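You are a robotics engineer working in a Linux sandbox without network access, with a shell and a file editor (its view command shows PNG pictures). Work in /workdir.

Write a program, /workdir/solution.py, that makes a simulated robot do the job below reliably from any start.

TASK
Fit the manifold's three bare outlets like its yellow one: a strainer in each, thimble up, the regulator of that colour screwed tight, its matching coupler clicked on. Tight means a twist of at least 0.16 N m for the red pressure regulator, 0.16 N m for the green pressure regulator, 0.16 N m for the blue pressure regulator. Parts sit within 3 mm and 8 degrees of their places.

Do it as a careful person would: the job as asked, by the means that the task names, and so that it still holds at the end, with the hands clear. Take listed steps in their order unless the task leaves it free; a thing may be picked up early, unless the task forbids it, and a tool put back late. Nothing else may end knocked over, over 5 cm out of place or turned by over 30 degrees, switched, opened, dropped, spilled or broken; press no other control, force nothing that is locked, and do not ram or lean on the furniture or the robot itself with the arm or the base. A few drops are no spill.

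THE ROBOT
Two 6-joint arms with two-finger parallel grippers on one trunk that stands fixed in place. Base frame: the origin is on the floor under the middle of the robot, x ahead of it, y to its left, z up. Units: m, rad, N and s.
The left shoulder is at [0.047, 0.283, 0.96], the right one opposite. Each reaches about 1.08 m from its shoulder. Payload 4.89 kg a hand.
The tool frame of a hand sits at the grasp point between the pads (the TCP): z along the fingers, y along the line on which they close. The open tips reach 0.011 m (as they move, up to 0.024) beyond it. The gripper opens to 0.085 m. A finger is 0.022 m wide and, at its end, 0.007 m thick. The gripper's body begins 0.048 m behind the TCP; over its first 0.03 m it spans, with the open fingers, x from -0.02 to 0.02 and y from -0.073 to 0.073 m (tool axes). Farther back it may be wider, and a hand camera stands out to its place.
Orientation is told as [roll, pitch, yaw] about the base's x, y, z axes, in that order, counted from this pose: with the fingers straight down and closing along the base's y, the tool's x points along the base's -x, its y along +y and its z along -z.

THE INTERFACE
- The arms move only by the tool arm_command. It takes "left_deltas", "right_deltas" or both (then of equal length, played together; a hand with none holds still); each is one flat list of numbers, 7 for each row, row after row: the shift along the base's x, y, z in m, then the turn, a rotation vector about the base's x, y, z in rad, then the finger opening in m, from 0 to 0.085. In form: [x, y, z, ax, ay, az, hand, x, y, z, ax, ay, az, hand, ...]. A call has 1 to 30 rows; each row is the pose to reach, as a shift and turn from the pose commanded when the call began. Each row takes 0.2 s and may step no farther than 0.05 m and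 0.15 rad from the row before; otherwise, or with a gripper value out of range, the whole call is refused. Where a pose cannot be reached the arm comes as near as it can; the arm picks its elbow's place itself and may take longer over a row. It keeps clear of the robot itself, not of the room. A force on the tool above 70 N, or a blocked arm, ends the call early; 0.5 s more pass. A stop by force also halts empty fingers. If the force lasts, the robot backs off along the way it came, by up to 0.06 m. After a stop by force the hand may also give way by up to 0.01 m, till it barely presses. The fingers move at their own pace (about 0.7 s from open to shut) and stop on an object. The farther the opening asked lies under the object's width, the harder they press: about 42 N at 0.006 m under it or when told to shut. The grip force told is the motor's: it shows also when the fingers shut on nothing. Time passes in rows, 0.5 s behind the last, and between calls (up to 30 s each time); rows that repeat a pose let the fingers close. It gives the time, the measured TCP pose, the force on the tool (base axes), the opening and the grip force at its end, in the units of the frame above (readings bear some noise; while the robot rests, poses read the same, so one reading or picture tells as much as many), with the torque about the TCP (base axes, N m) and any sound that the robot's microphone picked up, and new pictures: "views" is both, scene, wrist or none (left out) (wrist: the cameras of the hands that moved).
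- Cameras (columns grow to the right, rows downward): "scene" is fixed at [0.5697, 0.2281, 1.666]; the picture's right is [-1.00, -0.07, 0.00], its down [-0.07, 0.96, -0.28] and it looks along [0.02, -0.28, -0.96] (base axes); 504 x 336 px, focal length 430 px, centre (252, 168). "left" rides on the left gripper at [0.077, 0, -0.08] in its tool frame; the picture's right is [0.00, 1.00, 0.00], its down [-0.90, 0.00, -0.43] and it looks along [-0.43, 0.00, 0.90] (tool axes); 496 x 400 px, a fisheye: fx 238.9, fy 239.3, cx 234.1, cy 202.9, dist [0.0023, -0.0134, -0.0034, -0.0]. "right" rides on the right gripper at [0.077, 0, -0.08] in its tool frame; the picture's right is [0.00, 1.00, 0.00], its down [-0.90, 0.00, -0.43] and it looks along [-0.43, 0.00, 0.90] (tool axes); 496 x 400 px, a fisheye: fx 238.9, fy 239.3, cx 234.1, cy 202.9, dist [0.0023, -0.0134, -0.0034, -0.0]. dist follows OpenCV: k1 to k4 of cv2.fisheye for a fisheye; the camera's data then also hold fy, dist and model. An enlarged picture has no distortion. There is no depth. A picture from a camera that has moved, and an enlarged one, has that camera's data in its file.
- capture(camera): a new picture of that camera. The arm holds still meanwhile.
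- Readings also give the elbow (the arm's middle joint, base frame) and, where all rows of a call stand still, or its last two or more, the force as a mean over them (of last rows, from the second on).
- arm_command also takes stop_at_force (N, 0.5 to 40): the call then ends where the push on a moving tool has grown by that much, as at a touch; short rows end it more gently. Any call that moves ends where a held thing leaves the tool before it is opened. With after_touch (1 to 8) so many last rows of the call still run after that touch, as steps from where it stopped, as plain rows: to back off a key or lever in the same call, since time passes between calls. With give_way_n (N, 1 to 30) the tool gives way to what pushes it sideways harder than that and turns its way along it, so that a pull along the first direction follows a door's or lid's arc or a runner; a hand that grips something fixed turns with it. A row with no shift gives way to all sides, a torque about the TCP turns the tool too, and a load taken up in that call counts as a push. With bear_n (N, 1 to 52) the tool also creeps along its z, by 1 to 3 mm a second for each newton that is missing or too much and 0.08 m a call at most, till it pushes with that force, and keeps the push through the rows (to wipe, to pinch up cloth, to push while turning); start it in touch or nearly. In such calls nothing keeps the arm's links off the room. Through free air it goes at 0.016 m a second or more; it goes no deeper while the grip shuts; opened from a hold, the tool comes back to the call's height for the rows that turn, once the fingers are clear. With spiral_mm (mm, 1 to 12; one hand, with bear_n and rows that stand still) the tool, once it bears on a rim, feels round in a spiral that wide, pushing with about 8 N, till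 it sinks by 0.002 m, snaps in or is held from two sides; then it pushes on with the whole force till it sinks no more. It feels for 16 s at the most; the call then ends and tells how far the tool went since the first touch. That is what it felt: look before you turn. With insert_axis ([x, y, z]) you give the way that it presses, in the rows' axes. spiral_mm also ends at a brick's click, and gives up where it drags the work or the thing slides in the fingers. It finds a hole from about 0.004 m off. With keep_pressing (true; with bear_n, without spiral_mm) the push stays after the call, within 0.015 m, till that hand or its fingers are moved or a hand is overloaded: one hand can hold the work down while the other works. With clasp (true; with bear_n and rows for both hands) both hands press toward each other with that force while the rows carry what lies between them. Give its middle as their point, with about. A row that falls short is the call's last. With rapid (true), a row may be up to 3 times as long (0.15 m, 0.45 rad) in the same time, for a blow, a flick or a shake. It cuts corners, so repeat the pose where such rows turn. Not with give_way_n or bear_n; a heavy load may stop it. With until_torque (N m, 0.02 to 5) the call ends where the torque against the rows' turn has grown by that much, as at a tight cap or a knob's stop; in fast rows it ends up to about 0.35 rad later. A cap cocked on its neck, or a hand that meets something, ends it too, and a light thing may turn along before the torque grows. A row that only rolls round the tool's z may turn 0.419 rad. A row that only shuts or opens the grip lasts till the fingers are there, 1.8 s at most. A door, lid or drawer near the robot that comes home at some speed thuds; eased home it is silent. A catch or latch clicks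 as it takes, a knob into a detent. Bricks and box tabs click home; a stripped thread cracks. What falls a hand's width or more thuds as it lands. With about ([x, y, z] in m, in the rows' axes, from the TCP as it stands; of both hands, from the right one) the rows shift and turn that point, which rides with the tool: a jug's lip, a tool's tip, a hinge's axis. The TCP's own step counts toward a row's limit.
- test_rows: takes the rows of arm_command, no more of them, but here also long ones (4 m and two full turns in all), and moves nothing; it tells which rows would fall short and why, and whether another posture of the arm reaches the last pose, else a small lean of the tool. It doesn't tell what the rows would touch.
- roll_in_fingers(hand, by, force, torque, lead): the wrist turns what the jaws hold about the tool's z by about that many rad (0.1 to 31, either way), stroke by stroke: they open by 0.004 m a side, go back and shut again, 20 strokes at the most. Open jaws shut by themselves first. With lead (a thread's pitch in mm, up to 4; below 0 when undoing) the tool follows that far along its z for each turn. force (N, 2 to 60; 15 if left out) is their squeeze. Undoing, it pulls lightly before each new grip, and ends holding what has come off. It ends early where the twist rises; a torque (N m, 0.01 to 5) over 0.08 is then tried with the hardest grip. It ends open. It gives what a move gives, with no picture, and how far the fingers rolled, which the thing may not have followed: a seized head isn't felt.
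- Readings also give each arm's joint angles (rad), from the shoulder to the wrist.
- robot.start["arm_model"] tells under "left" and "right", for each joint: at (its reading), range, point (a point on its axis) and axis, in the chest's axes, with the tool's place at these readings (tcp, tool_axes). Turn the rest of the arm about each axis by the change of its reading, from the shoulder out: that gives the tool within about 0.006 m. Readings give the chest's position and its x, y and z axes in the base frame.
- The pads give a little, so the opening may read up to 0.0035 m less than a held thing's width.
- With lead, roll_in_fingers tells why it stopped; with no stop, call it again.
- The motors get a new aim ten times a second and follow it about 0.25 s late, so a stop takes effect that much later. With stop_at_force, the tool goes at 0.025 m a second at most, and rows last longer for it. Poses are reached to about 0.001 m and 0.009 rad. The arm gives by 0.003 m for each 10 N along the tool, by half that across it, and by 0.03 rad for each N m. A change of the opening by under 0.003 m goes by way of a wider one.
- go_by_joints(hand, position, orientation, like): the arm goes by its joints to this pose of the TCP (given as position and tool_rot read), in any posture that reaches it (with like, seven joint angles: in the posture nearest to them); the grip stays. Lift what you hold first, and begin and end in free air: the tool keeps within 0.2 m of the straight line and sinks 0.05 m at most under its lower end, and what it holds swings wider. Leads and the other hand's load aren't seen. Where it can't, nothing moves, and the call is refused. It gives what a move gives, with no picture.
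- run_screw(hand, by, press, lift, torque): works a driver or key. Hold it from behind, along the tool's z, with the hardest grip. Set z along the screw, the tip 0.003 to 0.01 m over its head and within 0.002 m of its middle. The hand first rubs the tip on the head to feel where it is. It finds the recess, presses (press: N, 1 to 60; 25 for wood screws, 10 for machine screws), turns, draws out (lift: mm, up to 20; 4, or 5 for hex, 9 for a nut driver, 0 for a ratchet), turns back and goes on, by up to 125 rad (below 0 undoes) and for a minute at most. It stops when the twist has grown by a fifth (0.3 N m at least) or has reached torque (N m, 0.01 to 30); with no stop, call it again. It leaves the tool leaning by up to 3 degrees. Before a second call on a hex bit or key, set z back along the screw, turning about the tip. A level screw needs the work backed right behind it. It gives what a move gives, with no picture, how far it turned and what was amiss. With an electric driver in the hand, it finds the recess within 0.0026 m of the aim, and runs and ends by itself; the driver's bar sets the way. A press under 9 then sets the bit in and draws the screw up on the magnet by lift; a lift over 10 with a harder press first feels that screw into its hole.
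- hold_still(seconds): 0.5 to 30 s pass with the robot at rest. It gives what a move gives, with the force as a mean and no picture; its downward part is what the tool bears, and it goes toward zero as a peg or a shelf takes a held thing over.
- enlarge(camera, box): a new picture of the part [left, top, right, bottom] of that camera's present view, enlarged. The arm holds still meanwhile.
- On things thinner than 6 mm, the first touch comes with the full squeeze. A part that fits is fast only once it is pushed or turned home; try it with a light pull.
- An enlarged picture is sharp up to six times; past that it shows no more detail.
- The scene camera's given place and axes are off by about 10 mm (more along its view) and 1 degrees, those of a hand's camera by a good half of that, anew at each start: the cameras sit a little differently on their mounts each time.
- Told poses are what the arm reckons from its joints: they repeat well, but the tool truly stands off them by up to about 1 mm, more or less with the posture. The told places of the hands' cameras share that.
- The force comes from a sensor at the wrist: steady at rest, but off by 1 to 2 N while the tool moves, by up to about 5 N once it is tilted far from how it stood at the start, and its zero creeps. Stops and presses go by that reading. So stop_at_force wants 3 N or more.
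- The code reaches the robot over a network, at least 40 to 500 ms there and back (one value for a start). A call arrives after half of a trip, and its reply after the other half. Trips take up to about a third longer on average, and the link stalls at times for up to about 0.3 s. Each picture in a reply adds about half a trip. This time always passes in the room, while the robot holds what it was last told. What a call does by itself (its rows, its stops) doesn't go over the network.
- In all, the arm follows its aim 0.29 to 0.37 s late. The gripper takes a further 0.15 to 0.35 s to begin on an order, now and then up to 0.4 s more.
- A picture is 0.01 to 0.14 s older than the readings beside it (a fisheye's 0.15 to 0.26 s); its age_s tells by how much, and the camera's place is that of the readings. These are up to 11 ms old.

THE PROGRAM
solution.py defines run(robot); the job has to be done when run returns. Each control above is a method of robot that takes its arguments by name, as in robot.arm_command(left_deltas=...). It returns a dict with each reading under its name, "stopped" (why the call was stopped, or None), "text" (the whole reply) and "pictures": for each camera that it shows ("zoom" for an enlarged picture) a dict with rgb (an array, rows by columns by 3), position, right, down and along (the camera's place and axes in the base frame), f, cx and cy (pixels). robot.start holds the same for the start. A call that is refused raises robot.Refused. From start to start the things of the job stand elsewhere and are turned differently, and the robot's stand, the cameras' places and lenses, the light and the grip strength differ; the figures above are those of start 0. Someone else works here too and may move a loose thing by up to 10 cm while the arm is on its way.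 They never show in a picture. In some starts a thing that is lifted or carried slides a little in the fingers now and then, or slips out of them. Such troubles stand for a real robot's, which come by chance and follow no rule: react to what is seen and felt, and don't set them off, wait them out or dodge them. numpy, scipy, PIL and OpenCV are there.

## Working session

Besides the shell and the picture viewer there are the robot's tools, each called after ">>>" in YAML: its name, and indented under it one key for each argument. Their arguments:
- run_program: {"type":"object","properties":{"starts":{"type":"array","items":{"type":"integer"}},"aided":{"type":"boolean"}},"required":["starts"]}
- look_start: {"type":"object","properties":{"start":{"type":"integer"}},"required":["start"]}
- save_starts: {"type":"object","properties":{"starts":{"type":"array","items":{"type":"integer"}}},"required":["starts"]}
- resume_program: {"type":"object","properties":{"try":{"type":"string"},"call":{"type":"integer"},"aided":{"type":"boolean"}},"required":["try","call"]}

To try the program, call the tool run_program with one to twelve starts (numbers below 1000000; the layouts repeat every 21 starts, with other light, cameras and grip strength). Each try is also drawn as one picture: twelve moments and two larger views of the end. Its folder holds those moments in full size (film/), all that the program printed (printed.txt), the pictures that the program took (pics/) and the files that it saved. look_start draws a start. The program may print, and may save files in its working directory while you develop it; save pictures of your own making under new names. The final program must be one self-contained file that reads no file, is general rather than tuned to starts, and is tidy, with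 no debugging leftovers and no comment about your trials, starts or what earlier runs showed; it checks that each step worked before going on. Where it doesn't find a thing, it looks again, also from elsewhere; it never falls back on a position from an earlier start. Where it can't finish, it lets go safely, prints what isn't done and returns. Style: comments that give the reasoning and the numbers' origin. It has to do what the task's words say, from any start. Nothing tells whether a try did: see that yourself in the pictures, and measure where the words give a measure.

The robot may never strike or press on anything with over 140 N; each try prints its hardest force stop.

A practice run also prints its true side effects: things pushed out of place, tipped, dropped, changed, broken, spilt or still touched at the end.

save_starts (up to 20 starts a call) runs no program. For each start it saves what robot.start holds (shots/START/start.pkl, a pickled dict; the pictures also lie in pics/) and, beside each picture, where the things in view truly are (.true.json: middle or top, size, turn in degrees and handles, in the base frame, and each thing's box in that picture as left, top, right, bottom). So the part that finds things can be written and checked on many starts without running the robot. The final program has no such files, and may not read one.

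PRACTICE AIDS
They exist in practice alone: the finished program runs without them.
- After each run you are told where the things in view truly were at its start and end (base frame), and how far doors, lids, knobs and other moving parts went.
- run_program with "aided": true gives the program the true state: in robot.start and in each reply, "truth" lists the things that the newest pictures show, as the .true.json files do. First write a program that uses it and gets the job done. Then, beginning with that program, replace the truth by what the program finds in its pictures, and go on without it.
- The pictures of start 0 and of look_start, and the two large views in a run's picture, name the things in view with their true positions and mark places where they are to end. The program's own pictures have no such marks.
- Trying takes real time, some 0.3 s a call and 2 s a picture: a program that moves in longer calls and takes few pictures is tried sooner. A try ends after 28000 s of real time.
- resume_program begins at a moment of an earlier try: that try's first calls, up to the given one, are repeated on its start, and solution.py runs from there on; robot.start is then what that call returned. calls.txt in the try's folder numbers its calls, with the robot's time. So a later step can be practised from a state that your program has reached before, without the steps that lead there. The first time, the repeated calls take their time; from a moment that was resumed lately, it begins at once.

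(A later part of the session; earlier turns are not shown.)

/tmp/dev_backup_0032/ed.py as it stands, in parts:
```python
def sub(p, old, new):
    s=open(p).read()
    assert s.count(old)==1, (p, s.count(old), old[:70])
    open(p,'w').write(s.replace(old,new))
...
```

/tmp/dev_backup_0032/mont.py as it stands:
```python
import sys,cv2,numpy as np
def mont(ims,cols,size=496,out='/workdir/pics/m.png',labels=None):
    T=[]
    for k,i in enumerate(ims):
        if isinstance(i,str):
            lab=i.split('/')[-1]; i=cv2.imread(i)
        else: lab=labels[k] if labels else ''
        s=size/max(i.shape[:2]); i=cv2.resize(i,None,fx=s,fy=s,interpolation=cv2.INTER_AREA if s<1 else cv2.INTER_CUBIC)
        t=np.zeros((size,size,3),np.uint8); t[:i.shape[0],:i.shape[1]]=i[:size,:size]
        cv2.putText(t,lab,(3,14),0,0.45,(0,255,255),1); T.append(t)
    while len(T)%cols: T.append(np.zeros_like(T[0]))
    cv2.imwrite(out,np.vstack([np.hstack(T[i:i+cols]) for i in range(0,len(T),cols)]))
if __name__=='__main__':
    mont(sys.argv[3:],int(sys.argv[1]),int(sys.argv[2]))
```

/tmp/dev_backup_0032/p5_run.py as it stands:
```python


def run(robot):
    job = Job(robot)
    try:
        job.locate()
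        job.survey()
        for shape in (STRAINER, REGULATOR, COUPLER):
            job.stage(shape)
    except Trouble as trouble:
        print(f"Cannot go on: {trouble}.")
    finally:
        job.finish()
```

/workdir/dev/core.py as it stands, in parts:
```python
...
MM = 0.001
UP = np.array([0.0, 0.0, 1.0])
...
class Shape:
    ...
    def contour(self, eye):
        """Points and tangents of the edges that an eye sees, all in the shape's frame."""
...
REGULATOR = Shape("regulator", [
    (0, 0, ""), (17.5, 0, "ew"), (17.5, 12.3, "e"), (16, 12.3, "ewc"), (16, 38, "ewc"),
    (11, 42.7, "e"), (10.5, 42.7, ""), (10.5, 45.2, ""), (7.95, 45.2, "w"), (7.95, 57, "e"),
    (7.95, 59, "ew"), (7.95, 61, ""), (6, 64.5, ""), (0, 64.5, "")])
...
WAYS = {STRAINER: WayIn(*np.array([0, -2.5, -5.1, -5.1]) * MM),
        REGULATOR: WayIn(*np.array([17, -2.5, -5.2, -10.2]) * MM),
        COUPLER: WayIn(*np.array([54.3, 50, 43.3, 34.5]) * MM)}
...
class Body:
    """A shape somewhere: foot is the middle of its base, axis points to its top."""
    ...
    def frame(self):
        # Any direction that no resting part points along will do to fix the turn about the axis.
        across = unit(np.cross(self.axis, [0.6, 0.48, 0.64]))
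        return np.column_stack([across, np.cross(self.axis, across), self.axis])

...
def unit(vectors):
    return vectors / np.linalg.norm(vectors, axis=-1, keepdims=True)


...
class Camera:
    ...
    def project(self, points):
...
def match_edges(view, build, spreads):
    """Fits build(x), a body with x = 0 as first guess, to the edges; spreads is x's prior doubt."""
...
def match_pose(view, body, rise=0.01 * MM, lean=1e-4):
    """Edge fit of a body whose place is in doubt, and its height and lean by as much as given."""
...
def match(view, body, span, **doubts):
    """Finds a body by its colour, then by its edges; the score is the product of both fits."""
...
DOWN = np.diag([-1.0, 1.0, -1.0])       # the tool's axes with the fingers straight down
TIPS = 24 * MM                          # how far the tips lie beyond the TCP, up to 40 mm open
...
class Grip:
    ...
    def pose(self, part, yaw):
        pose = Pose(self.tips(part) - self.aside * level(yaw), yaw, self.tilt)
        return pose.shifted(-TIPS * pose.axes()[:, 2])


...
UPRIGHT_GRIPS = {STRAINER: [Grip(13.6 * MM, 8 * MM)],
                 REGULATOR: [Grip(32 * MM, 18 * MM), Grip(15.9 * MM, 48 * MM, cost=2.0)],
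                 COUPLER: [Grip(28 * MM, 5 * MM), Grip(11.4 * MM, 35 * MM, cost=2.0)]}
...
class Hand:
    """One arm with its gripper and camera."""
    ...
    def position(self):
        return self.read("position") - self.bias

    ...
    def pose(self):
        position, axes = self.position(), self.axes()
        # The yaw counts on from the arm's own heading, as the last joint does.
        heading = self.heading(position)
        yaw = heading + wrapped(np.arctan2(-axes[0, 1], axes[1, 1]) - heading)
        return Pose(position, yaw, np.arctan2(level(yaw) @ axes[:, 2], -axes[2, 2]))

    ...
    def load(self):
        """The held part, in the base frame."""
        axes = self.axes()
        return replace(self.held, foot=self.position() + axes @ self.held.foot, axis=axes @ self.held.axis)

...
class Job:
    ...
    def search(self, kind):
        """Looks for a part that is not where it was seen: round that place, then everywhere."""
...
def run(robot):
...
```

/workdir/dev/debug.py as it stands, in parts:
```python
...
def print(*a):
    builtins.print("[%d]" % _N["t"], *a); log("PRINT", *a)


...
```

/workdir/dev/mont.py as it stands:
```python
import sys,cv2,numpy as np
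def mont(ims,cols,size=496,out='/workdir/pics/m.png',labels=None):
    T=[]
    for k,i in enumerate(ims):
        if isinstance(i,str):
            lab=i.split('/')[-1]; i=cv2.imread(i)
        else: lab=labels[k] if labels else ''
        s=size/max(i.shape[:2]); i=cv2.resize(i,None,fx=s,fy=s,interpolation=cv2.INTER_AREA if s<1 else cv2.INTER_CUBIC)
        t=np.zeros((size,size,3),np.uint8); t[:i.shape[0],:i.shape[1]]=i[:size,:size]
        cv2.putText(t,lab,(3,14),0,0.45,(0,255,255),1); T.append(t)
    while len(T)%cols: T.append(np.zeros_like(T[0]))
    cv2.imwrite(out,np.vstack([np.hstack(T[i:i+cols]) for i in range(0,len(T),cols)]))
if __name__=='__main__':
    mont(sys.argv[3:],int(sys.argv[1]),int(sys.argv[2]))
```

View /workdir/pics/m.png

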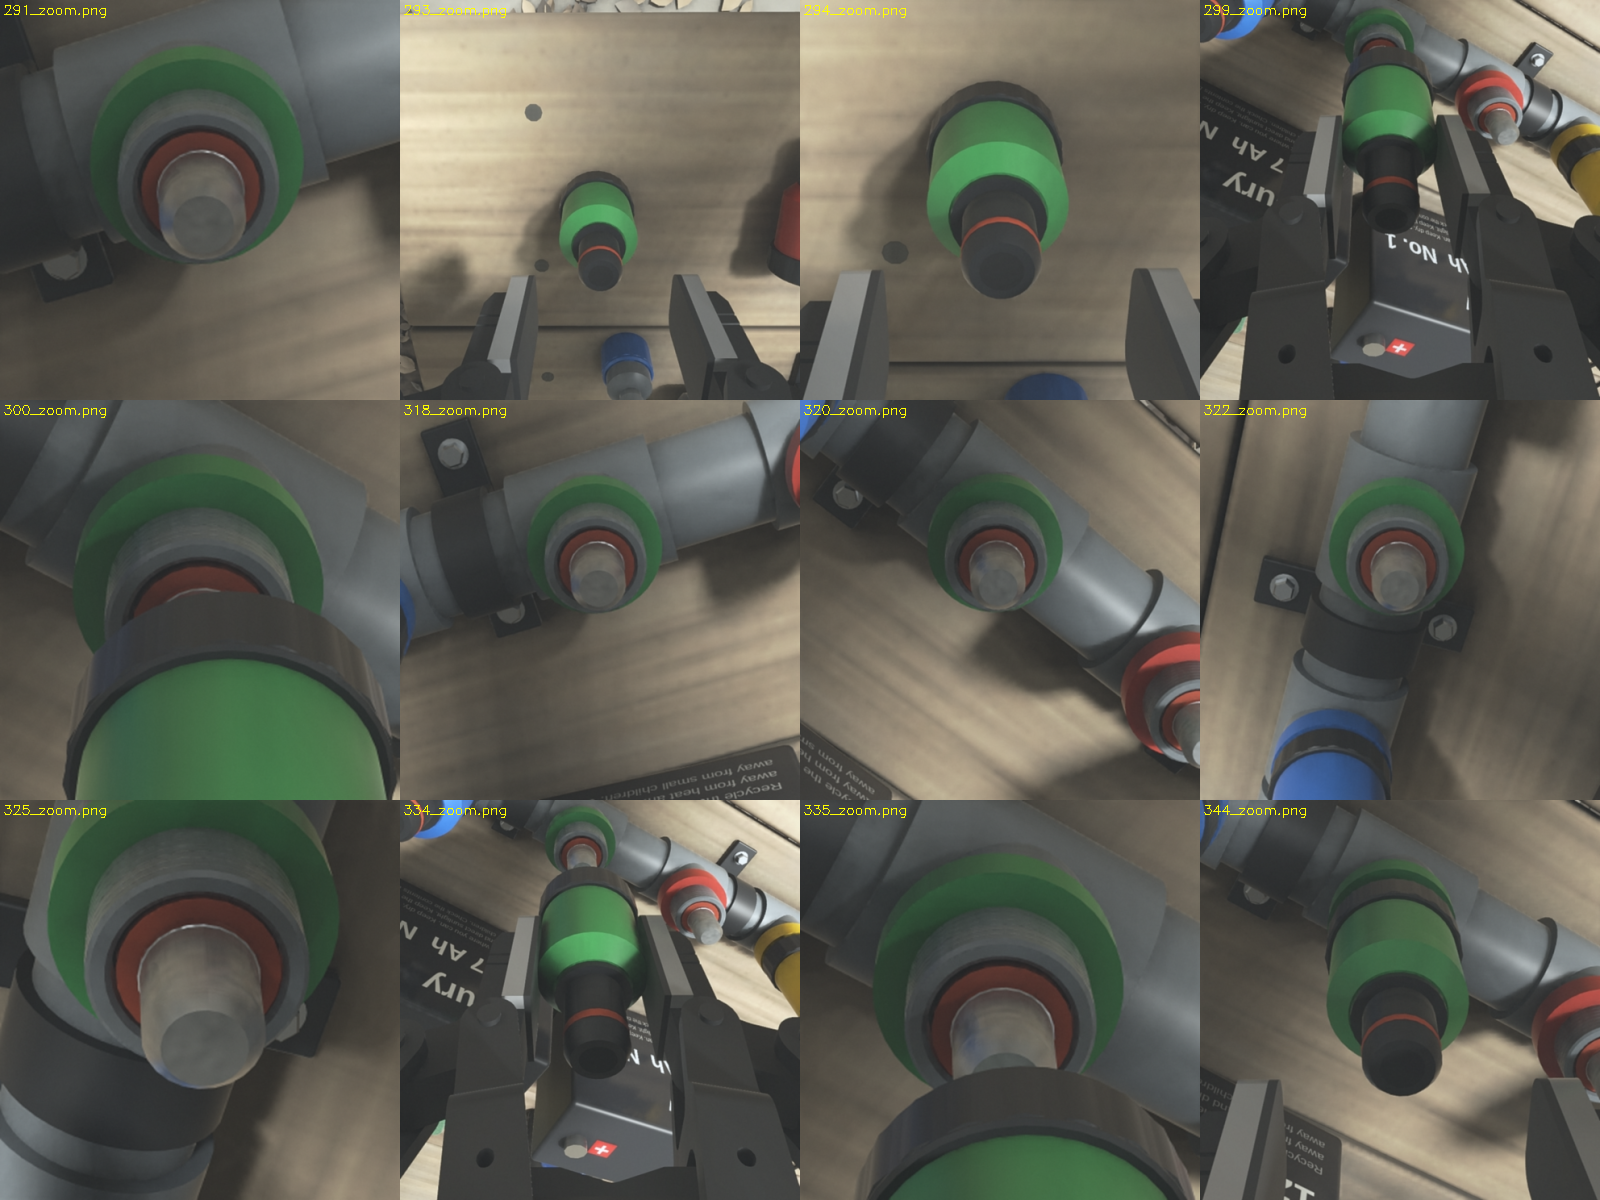

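```bash
cd /workdir/dev; ls; cat build.sh; cat ed.py; grep -n "REGULATOR = \|COUPLER = \|STRAINER = \|OUTLET = " -A9 p1_see.py | head -90; grep -n "WAYS" -B8 -A8 p3_bench.py | head -70
```

```text
bak028
bak033
bak036
base.py
base2.py
build.sh
core.py
debug.py
ed.py
ex1.py
exp_drop.py
exp_take.py
fit0.py
grip.py
ins.py
ins2.py
ins3.py
ins4.py
lay.pkl
lay.py
lg.sh
mont.py
off.py
p1_see.py
p2_hand.py
p3_bench.py
p4_job.py
p5_run.py
sum.py
t1.py
t10.pkl
t10.py
t11.py
t12.py
t13.py
t14.py
t15.py
t16.py
t17.py
t18.py
t19.py
t2.py
t20.py
t21.py
t3.py
t4.py
t5.py
t6.py
t7.py
t8.py
t9.py
x_out.npy
#!/bin/bash
cd /workdir/dev
cat p1_see.py p2_hand.py p3_bench.py p4_job.py p5_run.py > core.py
if [ "$1" = final ]; then cp core.py ../solution.py; else cat core.py debug.py $1 > ../solution.py; fi
python3 -m pyflakes core.py 2>/dev/null; python3 -c "import runpy; runpy.run_path('../solution.py')" && wc -l core.py
def sub(p, old, new):
    s=open(p).read()
    assert s.count(old)==1, (p, s.count(old), old[:70])
    open(p,'w').write(s.replace(old,new))
def between(p, a, b, new):
    s=open(p).read()
    assert s.count(a)==1, (p, s.count(a), a[:70])
    i=s.index(a); j=s.index(b,i+1) if b else len(s)
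    open(p,'w').write(s[:i]+new+s[j:])
P1,P2,P3,P4,P5,D=['/workdir/dev/'+n for n in ('p1_see.py','p2_hand.py','p3_bench.py','p4_job.py','p5_run.py','debug.py')]
80:STRAINER = Shape("strainer", [
81-    (0, 0, ""), (9.5, 0, "ewc"), (9.5, 6, "e"), (6.8, 6, "c"), (6.8, 7, "ew"), (6.8, 19, "w"),
82-    (4.6, 22, "e"), (0, 22, "")])
83:REGULATOR = Shape("regulator", [
84-    (0, 0, ""), (17.5, 0, "ew"), (17.5, 12.3, "e"), (16, 12.3, "ewc"), (16, 38, "ewc"),
85-    (11, 42.7, "e"), (10.5, 42.7, ""), (10.5, 45.2, ""), (7.95, 45.2, "w"), (7.95, 57, "e"),
86-    (7.95, 59, "ew"), (7.95, 61, ""), (6, 64.5, ""), (0, 64.5, "")])
87:COUPLER = Shape("coupler", [
88-    (0, 0, ""), (14, 0, "ewc"), (14, 20, "ec"), (13, 21, ""), (12, 21, "ew"), (12, 28.6, "ew"),
89-    (5.7, 33.6, "w"), (5.7, 43, "w"), (4.8, 48.7, "e"), (3.5, 48.7, "e"), (0, 48.7, "")])
90-# An outlet's height counts from its rim: coloured collar, threaded spigot, counterbore.
91:OUTLET = Shape("outlet", [
92-    (0, -21.2, ""), (18, -21.2, "ewc"), (18, -12.3, "e"), (13, -12.3, "ew"), (13, 0, "e"),
93-    (10, 0, "e"), (10, -5.2, ""), (5.85, -5.2, "e"), (0, -5.2, "")])
94-
95-
96-@dataclass(frozen=True)
97-class WayIn:
98-    """The heights of a part's foot over the outlet's rim on the way to its place, found by touch."""
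99-    entry: float        # where it first comes down over something
100-    inside: float       # a foot lower than this has found the way in
26-
27-    def spot(self, along, behind):
28-        """Points of the bench top, counted from the manifold's middle."""
29-        return (self.middle - RIM_OVER_BENCH * UP + np.multiply.outer(along, self.along)
30-                + np.multiply.outer(behind, self.behind))
31-
32-    def seat(self, shape, colour):
33-        """A part as it will sit on an outlet."""
34:        foot = self.outlets[colour].foot + WAYS[shape].home * UP
35-        return Body(shape, "red" if shape is STRAINER else colour, foot, UP)
36-
37-    def stack(self, colour):
38-        return [self.outlets[colour], *self.fitted[colour]]
39-
40-    def posts(self, along, behind, radius, top):
41-        spots = self.spot(*np.broadcast_arrays(along, behind)).reshape(-1, 3)
42-        return np.column_stack(np.broadcast_arrays(*spots[:, :2].T, radius, self.height + top))
```

```bash
cd /workdir/dev; cat lg.sh; wc -l dbg*.py 2>/dev/null; cat /workdir/runs/038_start226/pics/299_zoom.json; echo; cat /workdir/runs/038_start226/pics/334_zoom.json
```

```text
#!/bin/bash
# brief log
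sed -e 's/: the force on the tool changed by as much as was asked; the commanded pose now lies on the row.s line, as far along as the tool got//; s/: the torque grew by the amount asked; the commanded pose is now the measured one//; s/np.float64(\(-\?[0-9]*\.[0-9][0-9]\)[0-9]*)/\1/g; s/ (left hand)//; s/ (right hand)//; s/stop_at_force/saf/; s/ \[\]//g' runs/$1/log.txt
{"position": [0.7079, 0.0167, 0.9568], "right": [-0.5017, 0.865, 0.0031], "down": [0.7809, 0.4515, 0.4316], "along": [0.372, 0.219, -0.9021], "f": 477.3, "cx": 209.5, "cy": 79.7, "age_s": 0.225}
{"position": [0.7079, 0.0165, 0.9568], "right": [-0.4989, 0.8667, 0.0025], "down": [0.7808, 0.4482, 0.4354], "along": [0.3762, 0.2191, -0.9002], "f": 484.0, "cx": 209.9, "cy": 79.1, "age_s": 0.249}
```

```bash
cd /workdir/dev; cat debug.py; sed -n 96,115p p1_see.py; grep -n "def match_edges" -A48 p1_see.py; grep -ln check_load t*.py
```

```text
# ======================================================= practice-only logging
import pickle, time as _time
np.set_printoptions(suppress=True, precision=4, linewidth=200)
_N = {"pic": 0, "robot": None, "t": 0.0, "calls": 0}
_SHEET = []
LIMIT = 1700


import builtins
_LOG = []


def _out(*a, **k):
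    if not _LOG: _LOG.append(open("log.txt", "w"))
    builtins.print(*a, **k, file=_LOG[0], flush=True)


def print(*a):
    builtins.print("[%d]" % _N["t"], *a); log("PRINT", *a)


def log(*a):
    _out("[%6.1f #%d]" % (_N["t"], _N["calls"]), *a)


def _fmt(b):
    return "%s %s %s ax%s s%.2f" % (b.colour, b.shape.name, np.round(b.foot * 1000, 1), np.round(b.axis, 2) if b.axis[2] < 0.9999 else "", b.score)


def _plan(x):
    return x.hand and "%s cost %.1f h%.0f tilt %.2f aside %.0f yaws %.2f %.2f" % (x.hand.side, x.cost, x.grip.height * 1000, x.grip.tilt, x.grip.aside * 1000, x.pick_yaw, x.place_yaw)


class _Spy:
    def __init__(s, robot):
        s.r = robot; s.start = robot.start; s.Refused = robot.Refused; s.truth = None

    def __getattr__(s, name):
        def call(**kw):
            if _N["t"] > LIMIT: raise SystemExit("debug time limit")
            o = getattr(s.r, name)(**kw)
            _N["calls"] += 1; _N["t"] = o.get("time_s", _N["t"])
            for p in o.get("pictures", {}).values():
                p["n"] = _N["calls"]
            if o.get("truth"): s.truth = o["truth"]
            if name == "arm_command" and not kw.get("stop_at_force") and not kw.get("until_torque"): _N["T"] = o[("left" if "left_deltas" in kw else "right") + "_wrist_torque"][2]
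            extra = [l for l in o["text"].split("\n") if l.startswith("heard")]
            opts = {k: v for k, v in kw.items() if not k.endswith("deltas")}
            if name == "arm_command" and opts.keys() == {"rapid"} and len(kw.get("left_deltas", kw.get("right_deltas"))) == 21:
                _out("%.2f" % _N["T"], end=" ")
            elif name == "arm_command" and (o["stopped"] or extra or opts.keys() - {"rapid", "until_torque"} or _N.get("verbose")):
                h = "left" if "left_deltas" in kw else "right"
                log("   ", opts, "->", o["stopped"], extra, o[h + "_position"], "F", o.get(h + "_mean force", o[h + "_force"]), "T", o[h + "_wrist_torque"], "w", o[h + "_width"],
                    [l for l in o["text"].split("\n") if not l.startswith(("left", "right", "chest", "time_s", "heard", "stopped"))])
            return o
        return call


def _tile(view, bodies, text, size=248):
    im = np.clip(view.rgb, 0, 255).astype(np.uint8)[:, :, ::-1].copy()
    im[view.clear == 0] = im[view.clear == 0] * 0.6 + np.array([60, 0, 60])
    for b in bodies:
        f = b.frame(); pts, _ = b.shape.contour((view.eye - b.foot) @ f)
        for u in view.project(b.foot + pts @ f.T):
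            if abs(u).max() < 3000: cv2.circle(im, tuple(int(x) for x in u), 1, (0, 255, 255), -1)
    cv2.imwrite("v%04d_%d.jpg" % (view.picture.get("n", 0), _N["pic"]), cv2.putText(im, text, (3, 40), 0, 0.7, (255, 255, 255), 2)); _N["pic"] += 1


_match, _match_colour = match, match_colour
_LAST = {}


def match_colour(view, body, span):
    r = _match_colour(view, body, span); _LAST["c"] = r.score
    return r


def match(view, body, span, **doubts):
    r = _match(view, body, span, **doubts)
    _LAST.setdefault("all", []).append((view, r, _LAST["c"], body))
    return r


def _wrap(cls, name, after=None, before=None):
    f = getattr(cls, name)

    def g(self, *a, **k):
        if before: before(self, *a, **k)
        try:
            r = f(self, *a, **k)
        except Trouble as e:
            log("TROUBLE in", name, e); raise
        if after: after(self, r, *a, **k)
        return r
    setattr(cls, name, g)


def _flush(tag):
    views = {}
    for v, r, c, b in _LAST.pop("all", []): views.setdefault(v, []).append((r, c, b))
    for v, L in views.items():
        if tag == "cal": L = L[-3:]
        else: L = sorted(L, key=lambda x: -x[0].score)[:3]
        log("  ", tag, "pic", v.picture.get("n"), " | ".join("%s c%.2f d%s" % (_fmt(r), c, np.round((r.foot - b.foot) * 1000, 1)) if tag != "cal" else "%s c%.2f s%.2f d%s" % (r.colour, c, r.score, np.round((r.foot - b.foot) * 1000, 1)) for r, c, b in L))
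        best = max(L, key=lambda x: x[0].score)
        _tile(v, [x[0] for x in L] if tag == "cal" else [best[0]], "%s %.2f c%.2f" % (tag, best[0].score, best[1]))


def _after_look(self, r, hand):
    log("look", hand.side, "; ".join("%s%s(%.0f,%.0f)" % (p.colour[0], p.shape.name[0], *p.foot[:2] * 1000) for p in self.bench.loose))


_find = find_manifold
def find_manifold(view, bench):
    r = _find(view, bench); log("manifold %.2f" % r[0], [(o.colour, o.foot) for o in r[1]][::3]); return r


_zoom = Hand.zoom
def _zoom2(self, point, radius):
    v = _zoom(self, point, radius)
    if radius > 0.08: _LAST["wide"] = v
    return v
Hand.zoom = _zoom2


def _look_done(self, r, hand, *a):
    _after_look(self, r, hand); _tile(_LAST["wide"], [], "wide")


_wrap(Job, "calibrate", lambda s, r, h: (_flush("cal"), log("calibrated", h.side, "mount", np.round(h.mount * 1000, 1), "bias", np.round(h.bias * 1000, 1), "middle", s.bench.middle, "gains", h.gains)))
_wrap(Job, "examine", lambda s, r, h, w, c, p: _flush("exam"))
_wrap(Job, "close_look", lambda s, r, *a, **k: _flush("close"))
_wrap(Job, "look", _look_done)
for _name in ("pick", "insert", "screw", "review", "relay", "click", "put_down", "recover", "check_load", "clear_outlet", "search"):
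    if hasattr(Job, _name):
        _wrap(Job, _name, lambda s, r, *a, _name=_name, **k: _flush(_name), lambda s, *a, _name=_name, **k: log("==", _name, [_fmt(x) if isinstance(x, Body) else getattr(x, "side", None) or (_plan(x) if isinstance(x, Plan) else getattr(x, "name", x)) for x in a]))

_wrap(Job, "pick", lambda s, r, p, x: log("   held", x.hand.held.foot * 1000, x.hand.held.axis, "w", x.hand.read("width"), x.hand.read("finger_force")))
_wrap(Job, "check_load", lambda s, r, h, *a: log("   held", h.held.foot * 1000, h.held.axis, "w", h.read("width")))
_wrap(Hand, "let_go", None, lambda s: log("   let go at", _fmt(s.load()), "F", s.force()))
_wrap(Hand, "settle", lambda s, r, g: log("   settled", s.row_to(g) * 1000))
_wrap(Job, "fit", None, lambda s, p, c, x: log("=== FIT", _fmt(p), "->", c, _plan(x)))
_wrap(Job, "free_spot", lambda s, r, h, t: log("   free spot tilt %.2f" % t, r))
_wrap(Job, "plan_strokes", lambda s, r, c: log("   strokes", r.hand.side, r.grip.tilt, round(r.first, 2), round(r.last, 2)))
_wrap(Strokes, "tighten", lambda s, r: log("TWIST %.2f" % r))
_go = Hand.go
def _go2(self, *goals):
    start = self.pose()
    try: return _go(self, *goals)
    except Trouble:
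        log("GO FAILED from", start, "goals", goals, "now", self.pose(), self.reply["text"]); raise
Hand.go = _go2
_run, _init = run, Job.__init__
def _job_init(self, robot):
    _init(self, robot); _N["job"] = self
Job.__init__ = _job_init


def run(robot):
    t = _time.time()
    try:
        _run(_Spy(robot))
    except Exception:
        import traceback; tb = traceback.format_exc(); log(tb); print("CRASH", tb[-400:])
    finally:
        _flush("end")
        b = _N["job"].bench
        if b is not None:
            pickle.dump(dict(columns=b.columns(), votes=b.box_votes, middle=b.middle, along=b.along,
                             loose=[(p.colour, p.shape.name, p.foot, p.axis) for p in b.loose],
                             hands={h.side: (h.mount, h.bias, h.gains) for h in _N["job"].hands}), open("state.pkl", "wb"))
        print("end, real seconds", round(_time.time() - t), "cpu", round(_time.process_time()))
@dataclass(frozen=True)
class WayIn:
    """The heights of a part's foot over the outlet's rim on the way to its place, found by touch."""
    entry: float        # where it first comes down over something
    inside: float       # a foot lower than this has found the way in
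    rest: float         # where its own weight leaves it
    home: float


WAYS = {STRAINER: WayIn(*np.array([0, -2.5, -5.1, -5.1]) * MM),
        REGULATOR: WayIn(*np.array([17, -2.5, -5.2, -10.2]) * MM),
        COUPLER: WayIn(*np.array([54.3, 50, 43.3, 34.5]) * MM)}
# The slope of a fallen part's axis: it rests on two of its rims, or else leans with its top on something.
LYING_SLOPES = {STRAINER: [-0.205], REGULATOR: [-0.058, 0.5], COUPLER: [0.0, -0.23, 0.5]}
THREAD_TURN = 6 * np.pi     # from where a regulator rests to its seat
# In N m; TIGHT is the task's.  Over the thread's last 0.45 rad the seal's drag grows to 0.29, then the nut bottoms.
RUNS_FREE, TIGHT, BOTTOMED = 0.07, 0.16, 0.35
# The manifold's sizes, measured like the sections.
OUTLET_SPACING = 72 * MM
RIM_OVER_BENCH = 67 * MM
383:def match_edges(view, build, spreads):
384-    """Fits build(x), a body with x = 0 as first guess, to the edges; spreads is x's prior doubt."""
385-    x, spreads = np.zeros(len(spreads)), np.asarray(spreads)
386-    # The colour puts a body right to within about 1.5 mm, and an edge is found to about 0.3 mm.
387-    for span in (1.6, 1.0, 0.6):
388-        trace = Trace(view, build(x), span * MM)
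389-        x = least_squares(lambda x: np.r_[trace.misses(build(x)), 0.3 * x / spreads], x,
390-                          loss="cauchy", f_scale=span / 4, x_scale=spreads, max_nfev=8).x
391-    return replace(build(x), score=trace.support(build(x)))
392-
393-
394-def match_pose(view, body, rise=0.01 * MM, lean=1e-4):
395-    """Edge fit of a body whose place is in doubt, and its height and lean by as much as given."""
396-    middle = body.at(body.shape.paint_height)
397-
398-    def build(x):
399-        axis = turn(body.frame()[:, :2] @ x[3:]) @ body.axis
400-        return replace(body, foot=middle + x[:3] - body.shape.paint_height * axis, axis=axis)
401-
402-    return match_edges(view, build, [5 * MM, 5 * MM, rise, lean, lean])
403-
404-
405-def match(view, body, span, **doubts):
406-    """Finds a body by its colour, then by its edges; the score is the product of both fits."""
407-    guess = match_colour(view, body, span)
408-    if guess.score < 0.3:
409-        return replace(body, score=0.0)
410-    # Colour that is partly hidden pulls the guess aside, so the edges are tried from both places.
411-    found = max((match_pose(view, start, **doubts) for start in (guess, body)), key=lambda fit: fit.score)
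412-    return replace(found, score=found.score * guess.score)
413-
414-
415-def find_manifold(view, bench):
416-    """The best row of a yellow stack and three coloured collars: its score and its outlets."""
417-    # The grid covers all that the arms reach: 0.1 to 1.2 m ahead and 1 m to either side.
418-    step, corner = 4 * MM, np.array([0.1, -1.0])
419-    grid = corner + step * np.mgrid[:275, :500].transpose(1, 2, 0)
420-
421-    def from_above(image, height, blur):
422-        pixels = view.project(np.dstack([grid, np.full(grid.shape[:2], bench + height)]))
423-        return cv2.GaussianBlur(sample(image, pixels), (0, 0), blur / step)
424-
425-    collar = RIM_OVER_BENCH + OUTLET.paint_height
426-    # A collar fills a quarter or more of the spot round its axis; more than that adds nothing.
427-    collars = {colour: np.minimum(from_above(view.paint[colour], collar, 11 * MM) * 4, 1)
428-               for colour in COLOURS}
429-    stack = np.prod([from_above(view.paint["yellow"], collar + rise, 9 * MM)
430-                     for rise in (0, 0.03, 0.06)], axis=0) ** (1 / 3)
431-    red, _, blue = cv2.split(view.rgb + 6)
t10.py
t7.py
t8.py
t9.py
```

```bash
cd /workdir/dev; cat t10.py | head -60; cat off.py
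```

```text
import re,sys,json,pickle,glob,os
from PIL import Image
from core import *
from multiprocessing import Pool
SH={s.name:s for s in WAYS}
V=lambda s:np.array(s.replace(',',' ').split(),float)
def load(run):
    st=pickle.load(open(f'/workdir/runs/{run}/state.pkl','rb'))
    num={}; k=0; pics=sorted(glob.glob(f'/workdir/runs/{run}/pics/*.png'))
    for l in open(f'/workdir/runs/{run}/calls.txt'):
        if 'enlarge' in l or 'capture' in l:
            k+=1; num[int(re.match(r'\D*(\d+)',l)[1])]=k
    def view(call,side,width=0.085):
        f=pics[2+num[call]]
        p=json.load(open(f[:-3]+'json')); p={k:np.array(v) if isinstance(v,list) else v for k,v in p.items()}
        p['rgb']=np.array(Image.open(f).convert('RGB'))
        mount,bias,gains=st['hands'][side]
        return View(dict(p,position=p['position']-bias),mount,gains),f
    return st,num,view
def one(run):
    st,num,getview=load(run)
    b=Bench([Body(OUTLET,c,st['middle']+(n-1.5)*OUTLET_SPACING*st['along'],UP) for n,c in enumerate(("yellow",)+COLOURS)])
    L=open(f'/workdir/runs/{run}/log.txt').readlines()
    parts=[]
    for l in L:
        m=re.search(r'exam pic (\d+) (\w+) (\w+) \[([^\]]*)\] ax s([\d.]+)',l)
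        if m and float(m[5])>0.5:
            p=Body(SH[m[3]],m[2],V(m[4])*MM,UP)
            if not any(apart(q.foot,p.foot)<0.01 for q in parts): parts.append(p)
    wides=sorted(int(os.path.basename(f)[1:5]) for f in glob.glob(f'/workdir/runs/{run}/v*.jpg'))
    out=[]; gone=[]; prev=0
    for i,l in enumerate(L):
        m=re.search(r"#(\d+)\] look (left|right)",l)
        if m:
            n=int(m[1])
            # the wide picture is the last one before its examinations
            ex={int(x) for x in re.findall(r'exam pic (\d+)',''.join(L[max(0,i-12):i]))}
            while n in ex: n-=1
            if n not in num: continue
            view,f=getview(n,m[2]); clear=view.clear.copy()
            b.loose=[p for p in parts if p not in gone]
            for p in parts:
                if apart(p.foot,view.eye)>1.4*(view.eye[2]-p.foot[2]): continue
                view.clear=clear.copy(); b.mask(view,[p])
                if view.share_seen(p)>0.9:
                    out.append((run,n,p.colour,p.shape.name,p not in gone,match_colour(view,p,4*MM).score,match_pose(view,p).score,view.scale(p.foot)*MM,f))
        m=re.search(r"== pick \['\w+ \w+ \[([^\]]*)\]",l)
        if m: cur=V(m[1])*MM
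        if re.search(r"\]    held",l) and 'check_load' not in L[i-1]:
            gone+=[p for p in parts if apart(p.foot,cur)<0.01]
    return out
if __name__=='__main__':
    runs=[os.path.basename(r) for r in sorted(glob.glob('/workdir/runs/02[567]_*'))]
    with Pool(6) as P: res=sum(P.map(one,runs),[])
    pickle.dump(res,open('t10.pkl','wb'))
    for pres in (True,False):
        a=np.array([r[5:7] for r in res if r[4]==pres]); print(pres,len(a),np.percentile(a,[0,1,5,50,95,99,100],axis=0).T.round(2))
    for r in res:
        if (r[4] and (r[5]<0.5 or r[6]<0.5)) or (not r[4] and (r[6]>0.35 or r[5]>0.3)): print(r[:5],np.round(r[5:8],2))
"""offline planner checks"""
import pickle, numpy as np, cv2
import core
from core import *
np.set_printoptions(suppress=True,linewidth=200,precision=3)
SH={s.name:s for s in (STRAINER,REGULATOR,COUPLER)}
class FakeRobot:
    start=pickle.load(open('/workdir/shots/0/start.pkl','rb'))
def std_boxes(b):
    a=(b.cells-b.middle)@b.along; d=(b.cells-b.middle)@b.behind
    return (((a>-0.186)&(a<-0.03)&(d>0.125)&(d<0.205))|((a>-0.006)&(a<0.15)&(d>0.11)&(d<0.18))).astype(int)
def job_from_state(run):
    st=pickle.load(open(f'/workdir/runs/{run}/state.pkl','rb'))
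    j=Job(FakeRobot); j.calibrated=list(j.hands)
    j.bench=b=Bench([Body(OUTLET,c,st['middle']+(n-1.5)*OUTLET_SPACING*st['along'],UP) for n,c in enumerate(("yellow",)+COLOURS)])
    b.box_votes=st['votes'] if 'votes' in st else std_boxes(b)
    b.loose=[Body(SH[s],c,f,a) for c,s,f,a in st['loose']]
    return j
def draw(j,name,pose=None,opening=None):
    b=j.bench; im=np.full((900,1400,3),255,np.uint8); S=1600
    def px(p): 
        d=np.array([p[0],p[1],0])-b.middle*[1,1,0]
        return (int(700+S*d@np.cross(b.behind,UP)),int(500-S*d@b.behind))
    cols=b.columns()
    for x,y,r,t in cols[np.argsort(cols[:,3])]:
        v=int(230-(t-b.height)*1400); cv2.circle(im,px((x,y)),int(r*S),(v,v,v),-1)
    if pose is not None:
        for p in pose.place(hand_points(opening)):
            if p[2]<b.height+0.17: cv2.circle(im,px(p),1,(0,0,255),-1)
    cv2.imwrite(name,im)
LAY=pickle.load(open('/workdir/dev/lay.pkl','rb'))
def job_from_layout(l):
    L=LAY[l]; j=Job(FakeRobot)
    j.bench=b=Bench([Body(OUTLET,c,f.copy(),UP) for c,f in zip(("yellow",)+COLOURS,L['outlets'])])
    j.calibrated=[h for h in j.hands if apart(h.base,b.middle)<1.05]
    b.box_votes=std_boxes(b)
    return j
```

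```bash
cd /workdir/dev; cat t9.py | head -70; grep -h -A2 "== check_load" ../runs/036_start*/log.txt | head -12; ls ../runs | tail -80 | tr '\n' ' '
```

```text
import re,sys,json,pickle,glob
from PIL import Image
from core import *
import core
np.set_printoptions(suppress=True,precision=1)
V=lambda s:np.array(s.replace(',',' ').split(),float)
SH={s.name:s for s in WAYS}
res={}
def B(view,part,lean=1e-4,ratio=0.2):
    best=replace(part,score=0.3)
    for slide in np.array([0,3,6,9,12])*MM:
        best=max(best,match(view,replace(part,foot=part.foot-slide*UP),8*MM,rise=1.5*MM,lean=lean),key=lambda s:s.score)
        if best.score>SURE_MATCH: break
    h=part.shape.paint_height
    sight,back=unit(best.at(h)-view.eye),part.at(h)-best.at(h)
    foot=best.foot+sight*(back[:2]@sight[:2])/(sight[:2]@sight[:2]+ratio**2)
    foot[2]=min(foot[2],part.foot[2])
    return replace(best,foot=foot)
def D(view,part):
    side=unit(np.cross(UP,view.eye-part.foot)); best=replace(part,score=0.3)
    for slide in np.arange(0,13,2)*MM:
        best=max(best,match_edges(view,lambda x:replace(part,foot=part.foot-(slide+x[0])*UP+x[1]*side),[2*MM,MM]),key=lambda s:s.score)
    foot=best.foot.copy(); foot[2]=min(foot[2],part.foot[2])
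    return replace(best,foot=foot)
VAR=dict(D=D)
for run in sys.argv[1:]:
    st=pickle.load(open(f'/workdir/runs/{run}/state.pkl','rb'))
    num={}; k=0; pics=sorted(glob.glob(f'/workdir/runs/{run}/pics/*.png'))
    for l in open(f'/workdir/runs/{run}/calls.txt'):
        if 'enlarge' in l or 'capture' in l:
            k+=1; num[int(re.match(r'\D*(\d+)',l)[1])]=k
    L=open(f'/workdir/runs/{run}/log.txt').readlines(); ins=None
    for i,l in enumerate(L):
        m=re.search(r"== insert \['(\w+)', '(\w+)', (?:np.float64\()?([-\d.e]+)",l)
        if m:
            h=re.search(r"held \[([^\]]*)\] \[([^\]]*)\] w ([\d.]+)",L[i-1]); ins=m if h else None; continue
        m=re.search(r"check_load pic (\d+) (\w+) (\w+) ",l)
        if m and ins:
            side,yaw=ins[1],float(ins[3]); ins=None
            f=pics[2+num[int(m[1])]]
            p=json.load(open(f[:-3]+'json')); p={k:np.array(v) if isinstance(v,list) else v for k,v in p.items()}
            p['rgb']=np.array(Image.open(f).convert('RGB'))
            mount,bias,gains=st['hands'][side]
            l0=json.load(open(f'/workdir/runs/{run}/pics/000_{side}.json'))
            s0=pickle.load(open('/workdir/shots/%s/start.pkl'%run.split('start')[1],'rb'))
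            class R: start=s0
            hand=Hand(R,side); pos0,ax0=hand.lens_at
            C0=np.column_stack([hand.lens[k] for k in ('right','down','along')]); C1=np.column_stack([p[k] for k in ('right','down','along')])
            carry=Rotation.from_matrix(C1@C0.T).as_matrix()
            axes=carry@ax0; pos=p['position']-carry@(hand.lens['position']-pos0)
            hand.reply={f'{side}_position':pos,f'{side}_tool_rot':Rotation.from_matrix(axes@DOWN).as_euler('xyz'),f'{side}_width':float(h[3])}
            hand.mount,hand.bias,hand.gains=mount,bias,gains
            hand.held=Body(SH[m[3]],m[2],V(h[1])*MM,unit(V(h[2]))); before=hand.held.foot
            hand.zoom=lambda *a:hand.view(p)
            old=V(re.search(r"held \[([^\]]*)\]",L[i+1])[1])
            rim=re.search(r"close pic \d+ \w+ \w+ \[([^\]]*)\]",L[i+2])
            go=next((x for x in L[i:i+12] if 'let go at' in x or 'spiral' in x or 'TROUBLE' in x),'')
            if 'let go at' not in go or not rim or 'put_down' in L[i-2]: continue
            z=V(re.search(r"\[([^\]]*)\] ax",go[14:])[1])[2]
            true=old[2]-before[2]*1000+(z-(st['middle'][2]+WAYS[SH[m[3]]].rest)*1000)
            view=hand.view(p); part=hand.load(); out=[]
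            for name,f in VAR.items():
                r=f(view,part); d=(r.foot-part.foot)*1000
                res.setdefault((m[3],name),[]).append((-d[2]-true,d@[np.cos(yaw),np.sin(yaw),0],r.score)); out.append('%s %.1f x%.1f s%.2f'%(name,-d[2],d@[np.cos(yaw),np.sin(yaw),0],r.score))
            if true>2.5 or max(abs(res[m[3],n][-1][0]) for n in VAR)>2: print(run,m[1],m[3],'true %.1f'%true,*out,sep=' | ')
np.set_printoptions(precision=2)
for k,v in sorted(res.items()):
    v=np.array(v); print(k,len(v),'z err',np.percentile(v[:,0],[0,5,50,95,100]),'x',np.percentile(v[:,1],[0,5,50,95,100]),'score',np.percentile(v[:,2],[0,10,50]))
[  88.8 #65] == check_load ['right']
[  88.8 #66]    held [ 0.1351  0.     32.5136] [ 0.002 -0.    -1.   ] w 0.0132
[  88.8 #67]    close pic 67 red outlet [824.4 -73.9 787.2] ax s0.83 c0.93 d[-0.1  0.   0.2]
--
[ 115.9 #83] == check_load ['right']
[ 115.9 #84]    held [-0.9417  0.     31.4169] [-0.005 -0.    -1.   ] w 0.0132
[ 115.9 #85]    close pic 85 green outlet [ 824.5 -145.7  787.3] ax s0.85 c0.94 d[-0.1  0.2  0.4]
--
[ 149.8 #103] == check_load ['right']
[ 149.8 #104]    held [-0.0084  0.     32.216 ] [ 0.004 -0.    -1.   ] w 0.0132
[ 149.8 #105]    close pic 105 blue outlet [ 824.3 -217.6  787. ] ax s0.88 c0.95 d[-0.4  0.3  0. ]
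--
030_start67 030_start68 030_start69 030_start70 030_start71 030_start72 030_start73 031_start62 031_start69 031_start73 031_start74 031_start75 031_start76 031_start77 031_start78 031_start79 031_start80 031_start81 031_start82 032_start62 032_start69 032_start73 032_start74 032_start75 032_start76 033_start77 033_start78 033_start79 033_start80 033_start81 033_start82 033_start83 033_start84 033_start85 033_start86 033_start87 033_start88 034_start110 034_start89 034_start90 034_start91 034_start92 034_start93 034_start94 034_start95 034_start96 034_start97 034_start98 034_start99 035_start80 035_start97 036_start111 036_start112 036_start113 036_start86 036_start89 036_start92 036_start93 036_start95 037_start210 037_start211 037_start212 037_start213 037_start214 037_start215 037_start216 037_start217 037_start218 037_start219 037_start220 038_start221 038_start222 038_start223 038_start224 038_start225 038_start226 038_start227 038_start228 038_start229 038_start230 
```

```bash
cd /workdir/dev; cat > t22.py <<'EOF'
"""check_load: range to 14 against range to 20, on all logged loads"""
import re,sys,json,pickle,glob,os
from PIL import Image
from core import *
from multiprocessing import Pool
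np.set_printoptions(suppress=True,precision=1)
V=lambda s:np.array(s.replace(',',' ').split(),float)
SH={s.name:s for s in WAYS}
def start_of(n):
    for m in (n, n%21):
        f='/workdir/shots/%d/start.pkl'%m
        if os.path.exists(f): return pickle.load(open(f,'rb'))
def fits(view,part,side):
    return [match_edges(view,lambda x:replace(part,foot=part.foot-(s+x[0])*UP+x[1]*side),[2*MM,MM]) for s in np.arange(0,21,2)*MM]
def rebuild(run,side,f,width):
    p=json.load(open(f[:-3]+'json')); p={k:np.array(v) if isinstance(v,list) else v for k,v in p.items()}
    p['rgb']=np.array(Image.open(f).convert('RGB'))
    s0=start_of(int(run.split('start')[1]))
    l0=json.load(open(f'/workdir/runs/{run}/pics/000_{side}.json'))
    class R: start=s0
    hand=Hand(R,side); pos0,ax0=hand.lens_at
    lens={k:np.array(l0[k]) for k in ('right','down','along','position')}
    C0=np.column_stack([lens[k] for k in ('right','down','along')]); C1=np.column_stack([p[k] for k in ('right','down','along')])
    carry=Rotation.from_matrix(C1@C0.T).as_matrix()
    axes=carry@ax0; pos=p['position']-carry@(lens['position']-pos0)
    hand.reply={f'{side}_position':pos,f'{side}_tool_rot':Rotation.from_matrix(axes@DOWN).as_euler('xyz'),f'{side}_width':width}
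    return hand,p
def one(run):
    out=[]
    if not os.path.exists(f'/workdir/runs/{run}/state.pkl'): return out
    st=pickle.load(open(f'/workdir/runs/{run}/state.pkl','rb'))
    num={}; k=0; pics=sorted(glob.glob(f'/workdir/runs/{run}/pics/*.png'))
    for l in open(f'/workdir/runs/{run}/calls.txt'):
        if 'enlarge' in l or 'capture' in l:
            k+=1; num[int(re.match(r'\D*(\d+)',l)[1])]=k
    L=open(f'/workdir/runs/{run}/log.txt').readlines()
    for i,l in enumerate(L):
        m=re.search(r"#(\d+)\] == check_load \['(\w+)'",l)
        if not m: continue
        h=re.search(r"held \[([^\]]*)\] \[([^\]]*)\] w ([\d.]+)",L[i-2]); h2=re.search(r"held \[([^\]]*)\]",L[i+1])
        pk=next((re.search(r"== pick \['(\w+) (\w+)",x) for x in L[i::-1] if '== pick' in x),None)
        if not(h and h2 and pk): continue
        side=m[2]; n=int(m[1])+1
        if n not in num: continue
        f=pics[2+num[n]]
        hand,p=rebuild(run,side,f,float(h[3]))
        hand.mount,hand.bias,hand.gains=st['hands'][side]
        hand.held=Body(SH[pk[2]],pk[1],V(h[1])*MM,unit(V(h[2])))
        view=hand.view(p); part=hand.load()
        F=fits(view,part,hand.axes()[:,1])
        a=max(F[:8],key=lambda s:s.score); b=max(F,key=lambda s:s.score)
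        out.append((run,n,pk[2],V(h2[1])[2]-V(h[1])[2],(part.foot-a.foot)[2]*1000,a.score,(part.foot-b.foot)[2]*1000,b.score,max(x.score for x in F[8:])))
    return out
if __name__=='__main__':
    runs=[os.path.basename(r) for r in sorted(glob.glob('/workdir/runs/03[0346]_*')+glob.glob('/workdir/runs/02[789]_*'))]
    with Pool(6) as P: res=sum(P.map(one,runs),[])
    print(len(res))
    for s in SH:
        a=np.array([r[3:] for r in res if r[2]==s]); print(s,len(a)); print(np.percentile(a,[0,5,50,95,100],axis=0).round(2).tolist())
    for r in res:
        if abs(r[4]-r[6])>0.5 or r[3]>9: print(r[:3],[round(x,2) for x in r[3:]])
EOF
ls /workdir/shots | tr '\n' ' '; time python3 t22.py
```

```text
0 1 10 11 12 13 14 15 16 17 18 19 2 20 21 22 23 24 25 26 27 28 29 3 30 31 32 33 34 35 36 37 38 39 4 40 41 42 43 44 45 46 47 48 49 5 50 51 52 53 54 55 56 57 58 59 6 60 7 8 9 multiprocessing.pool.RemoteTraceback: 
"""
Traceback (most recent call last):
  File "/workdir/dev/t22.py", line 50, in one
    F=fits(view,part,hand.axes()[:,1])
  File "/workdir/dev/t22.py", line 14, in fits
    return [match_edges(view,lambda x:replace(part,foot=part.foot-(s+x[0])*UP+x[1]*side),[2*MM,MM]) for s in np.arange(0,21,2)*MM]
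            ~~~~~~~~~~~^^^^^^^^^^^^^^^^^^^^^^^^^^^^^^^^^^^^^^^^^^^^^^^^^^^^^^^^^^^^^^^^^^^^^^^^^^^^
  File "/workdir/dev/core.py", line 388, in match_edges
    trace = Trace(view, build(x), span * MM)
  File "/workdir/dev/core.py", line 358, in __init__
    colours = sample(view.rgb, pixels[:, None] + normals[:, None] * steps[:, None])
  File "/workdir/dev/core.py", line 305, in sample
    return cv2.remap(image, pixels[..., 0], pixels[..., 1], cv2.INTER_LINEAR)
           ~~~~~~~~~^^^^^^^^^^^^^^^^^^^^^^^^^^^^^^^^^^^^^^^^^^^^^^^^^^^^^^^^^
cv2.error: OpenCV(4.12.0) /io/opencv/modules/imgproc/src/imgwarp.cpp:1713: error: (-215:Assertion failed) dst.cols < SHRT_MAX && dst.rows < SHRT_MAX && src.cols < SHRT_MAX && src.rows < SHRT_MAX in function 'remap'

"""

The above exception was the direct cause of the following exception:

Traceback (most recent call last):
  File "/workdir/dev/t22.py", line 56, in <module>
    with Pool(6) as P: res=sum(P.map(one,runs),[])
                               ~~~~~^^^^^^^^^^
cv2.error: OpenCV(4.12.0) /io/opencv/modules/imgproc/src/imgwarp.cpp:1713: error: (-215:Assertion failed) dst.cols < SHRT_MAX && dst.rows < SHRT_MAX && src.cols < SHRT_MAX && src.rows < SHRT_MAX in function 'remap'


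real	0m54.760s
user	1m40.273s
sys	0m1.211s
```

```bash
cd /workdir/dev; cat p5_run.py; python3 - <<'EOF'
import pickle
from core import *
np.set_printoptions(suppress=True,precision=4)
for n in (0,1,2,21,22,42,43):
    class R: start=pickle.load(open(f'/workdir/shots/{n}/start.pkl','rb'))
    h=Hand(R,'left'); p,a=h.lens_at
    print(n,(h.lens['position']-p)@a,h.lens['along']@a,h.lens['right']@a)
EOF
```

```text
def run(robot):
    job = Job(robot)
    try:
        job.locate()
        job.survey()
        # A strainer that is found upset sends its outlet back to the first stage.
        for shape in (STRAINER, REGULATOR) * 3 + (COUPLER,):
            job.stage(shape)
    except Trouble as trouble:
        print(f"Cannot go on: {trouble}.")
    finally:
        job.finish()
0 [ 0.0767 -0.     -0.0801] [-0.4294 -0.0013  0.9032] [-0.0025  1.      0.0002]
1 [ 0.0769 -0.0004 -0.0798] [-0.4305  0.0006  0.9026] [-0.0004  1.     -0.0008]
2 [ 0.0769  0.     -0.08  ] [-0.4293  0.0021  0.9032] [ 0.0011  1.     -0.0018]
21 [ 0.0771  0.0001 -0.0798] [-0.4314  0.0003  0.9021] [-0.0005  1.     -0.0007]
22 [ 0.0769  0.     -0.0799] [-0.4318  0.0003  0.9019] [ 0.0004  1.     -0.0001]
42 [ 0.0772 -0.0004 -0.0798] [-0.4309 -0.0001  0.9024] [0.0004 1.     0.0004]
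43 [ 0.0768 -0.     -0.0801] [-0.4277 -0.0019  0.904 ] [-0.0013  1.      0.0015]
```

```bash
cd /workdir/dev; python3 - <<'EOF'
from ed import *
p='/workdir/dev/t22.py'
sub(p,"    s0=start_of(int(run.split('start')[1]))\n    l0=json.load(open(f'/workdir/runs/{run}/pics/000_{side}.json'))\n","    s0=start_of(21); l0=s0['pictures'][side]\n")
EOF
time python3 t22.py
```

```text
663
strainer 230
[[0.0, -2.4, 0.38, -2.4, 0.39, 0.2], [0.0, -1.14, 0.56, -1.14, 0.56, 0.24], [0.0, -0.3, 0.69, -0.3, 0.69, 0.32], [0.09, 0.9, 0.81, 0.9, 0.81, 0.46], [2.23, 15.3, 0.86, 21.4, 0.86, 0.5]]
regulator 219
[[0.0, -1.45, 0.32, -1.45, 0.32, 0.19], [0.0, -0.57, 0.44, -0.57, 0.44, 0.22], [0.1, 0.15, 0.6, 0.15, 0.6, 0.3], [0.78, 1.48, 0.8, 1.48, 0.8, 0.37], [12.09, 14.54, 0.87, 16.62, 0.87, 0.46]]
coupler 214
[[0.0, -1.41, 0.37, -1.41, 0.37, 0.18], [0.0, -0.66, 0.47, -0.66, 0.47, 0.26], [0.0, 0.23, 0.61, 0.23, 0.61, 0.34], [0.42, 1.38, 0.84, 1.38, 0.84, 0.43], [3.46, 12.42, 0.87, 12.42, 0.87, 0.47]]
('028_start52', 73, 'strainer') [np.float64(0.0), np.float64(11.16), np.float64(0.38), np.float64(21.4), np.float64(0.48), np.float64(0.48)]
('028_start52', 89, 'strainer') [np.float64(0.0), np.float64(15.3), np.float64(0.4), np.float64(20.98), np.float64(0.5), np.float64(0.5)]
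('028_start52', 134, 'regulator') [np.float64(0.0), np.float64(5.83), np.float64(0.35), np.float64(16.62), np.float64(0.37), np.float64(0.37)]
('028_start58', 170, 'regulator') [np.float64(11.62), np.float64(12.13), np.float64(0.4), np.float64(12.13), np.float64(0.4), np.float64(0.39)]
('030_start68', 135, 'regulator') [np.float64(11.98), np.float64(12.77), np.float64(0.48), np.float64(12.77), np.float64(0.48), np.float64(0.46)]
('033_start78', 210, 'regulator') [np.float64(12.09), np.float64(11.98), np.float64(0.47), np.float64(11.98), np.float64(0.47), np.float64(0.34)]
real	1m21.914s
user	2m27.564s
sys	0m0.868s
```

```bash
cd /workdir/dev; cat > t23.py <<'EOF'
from t22 import *
run='038_start226'; d=f'/workdir/runs/{run}/pics/'
hand,p=rebuild(run,'left',d+'334_zoom.png',0.0315)
print(hand.pose())
g=UPRIGHT_GRIPS[REGULATOR][0]
hand.held=Body(REGULATOR,'green',np.array([0,0,TIPS+g.height]),np.array([0,0,-1.0]))
view=hand.view(p); part=hand.load()
cands=[match_pose(view,replace(part,foot=part.foot+np.array([x,y,z])*MM),rise=3*MM,lean=0.02) for x in (-6,-3,0,3,6) for y in (-6,-3,0,3,6) for z in (-4,0,4)]
best=max(cands,key=lambda s:s.score); print(best.score,(best.foot-part.foot)*1000,best.axis)
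ax=hand.axes(); held=replace(best,foot=(best.foot-hand.position())@ax,axis=best.axis@ax)
hand,p=rebuild(run,'left',d+'299_zoom.png',0.0315); hand.held=held
view=hand.view(p); part=hand.load(); side=hand.axes()[:,1]
for s in np.arange(0,25,2):
    r=match_edges(view,lambda x:replace(part,foot=part.foot-(s*MM+x[0])*UP+x[1]*side),[2*MM,MM]); print(s,round((part.foot-r.foot)[2]*1000,1),round(r.score,2))
    if s in(12,14,16,18,20):
        im=np.clip(view.rgb,0,255).astype(np.uint8)[:,:,::-1].copy(); f=r.frame(); pts,_=r.shape.contour((view.eye-r.foot)@f)
        for u in view.project(r.foot+pts@f.T): cv2.circle(im,tuple(int(x) for x in u),1,(0,255,255),-1)
        cv2.imwrite('/tmp/s%d.png'%s,im)
EOF
python3 t23.py; cd /tmp; python3 /workdir/dev/mont.py 3 480 s12.png s16.png s20.png
```

```text
Pose(position=array([0.8, 0.1, 0.9]), yaw=np.float64(0.5228439131184512), tilt=np.float64(0.004384794020537827))
0.7689393939393939 [-2.8  6.3 -2.4] [-0. -0.  1.]
0 1.1 0.3
2 1.1 0.3
4 2.9 0.23
6 8.0 0.24
8 10.6 0.32
10 11.4 0.32
12 11.5 0.32
14 12.8 0.33
16 16.2 0.32
18 16.2 0.32
20 16.2 0.32
22 24.0 0.3
24 24.4 0.28
```

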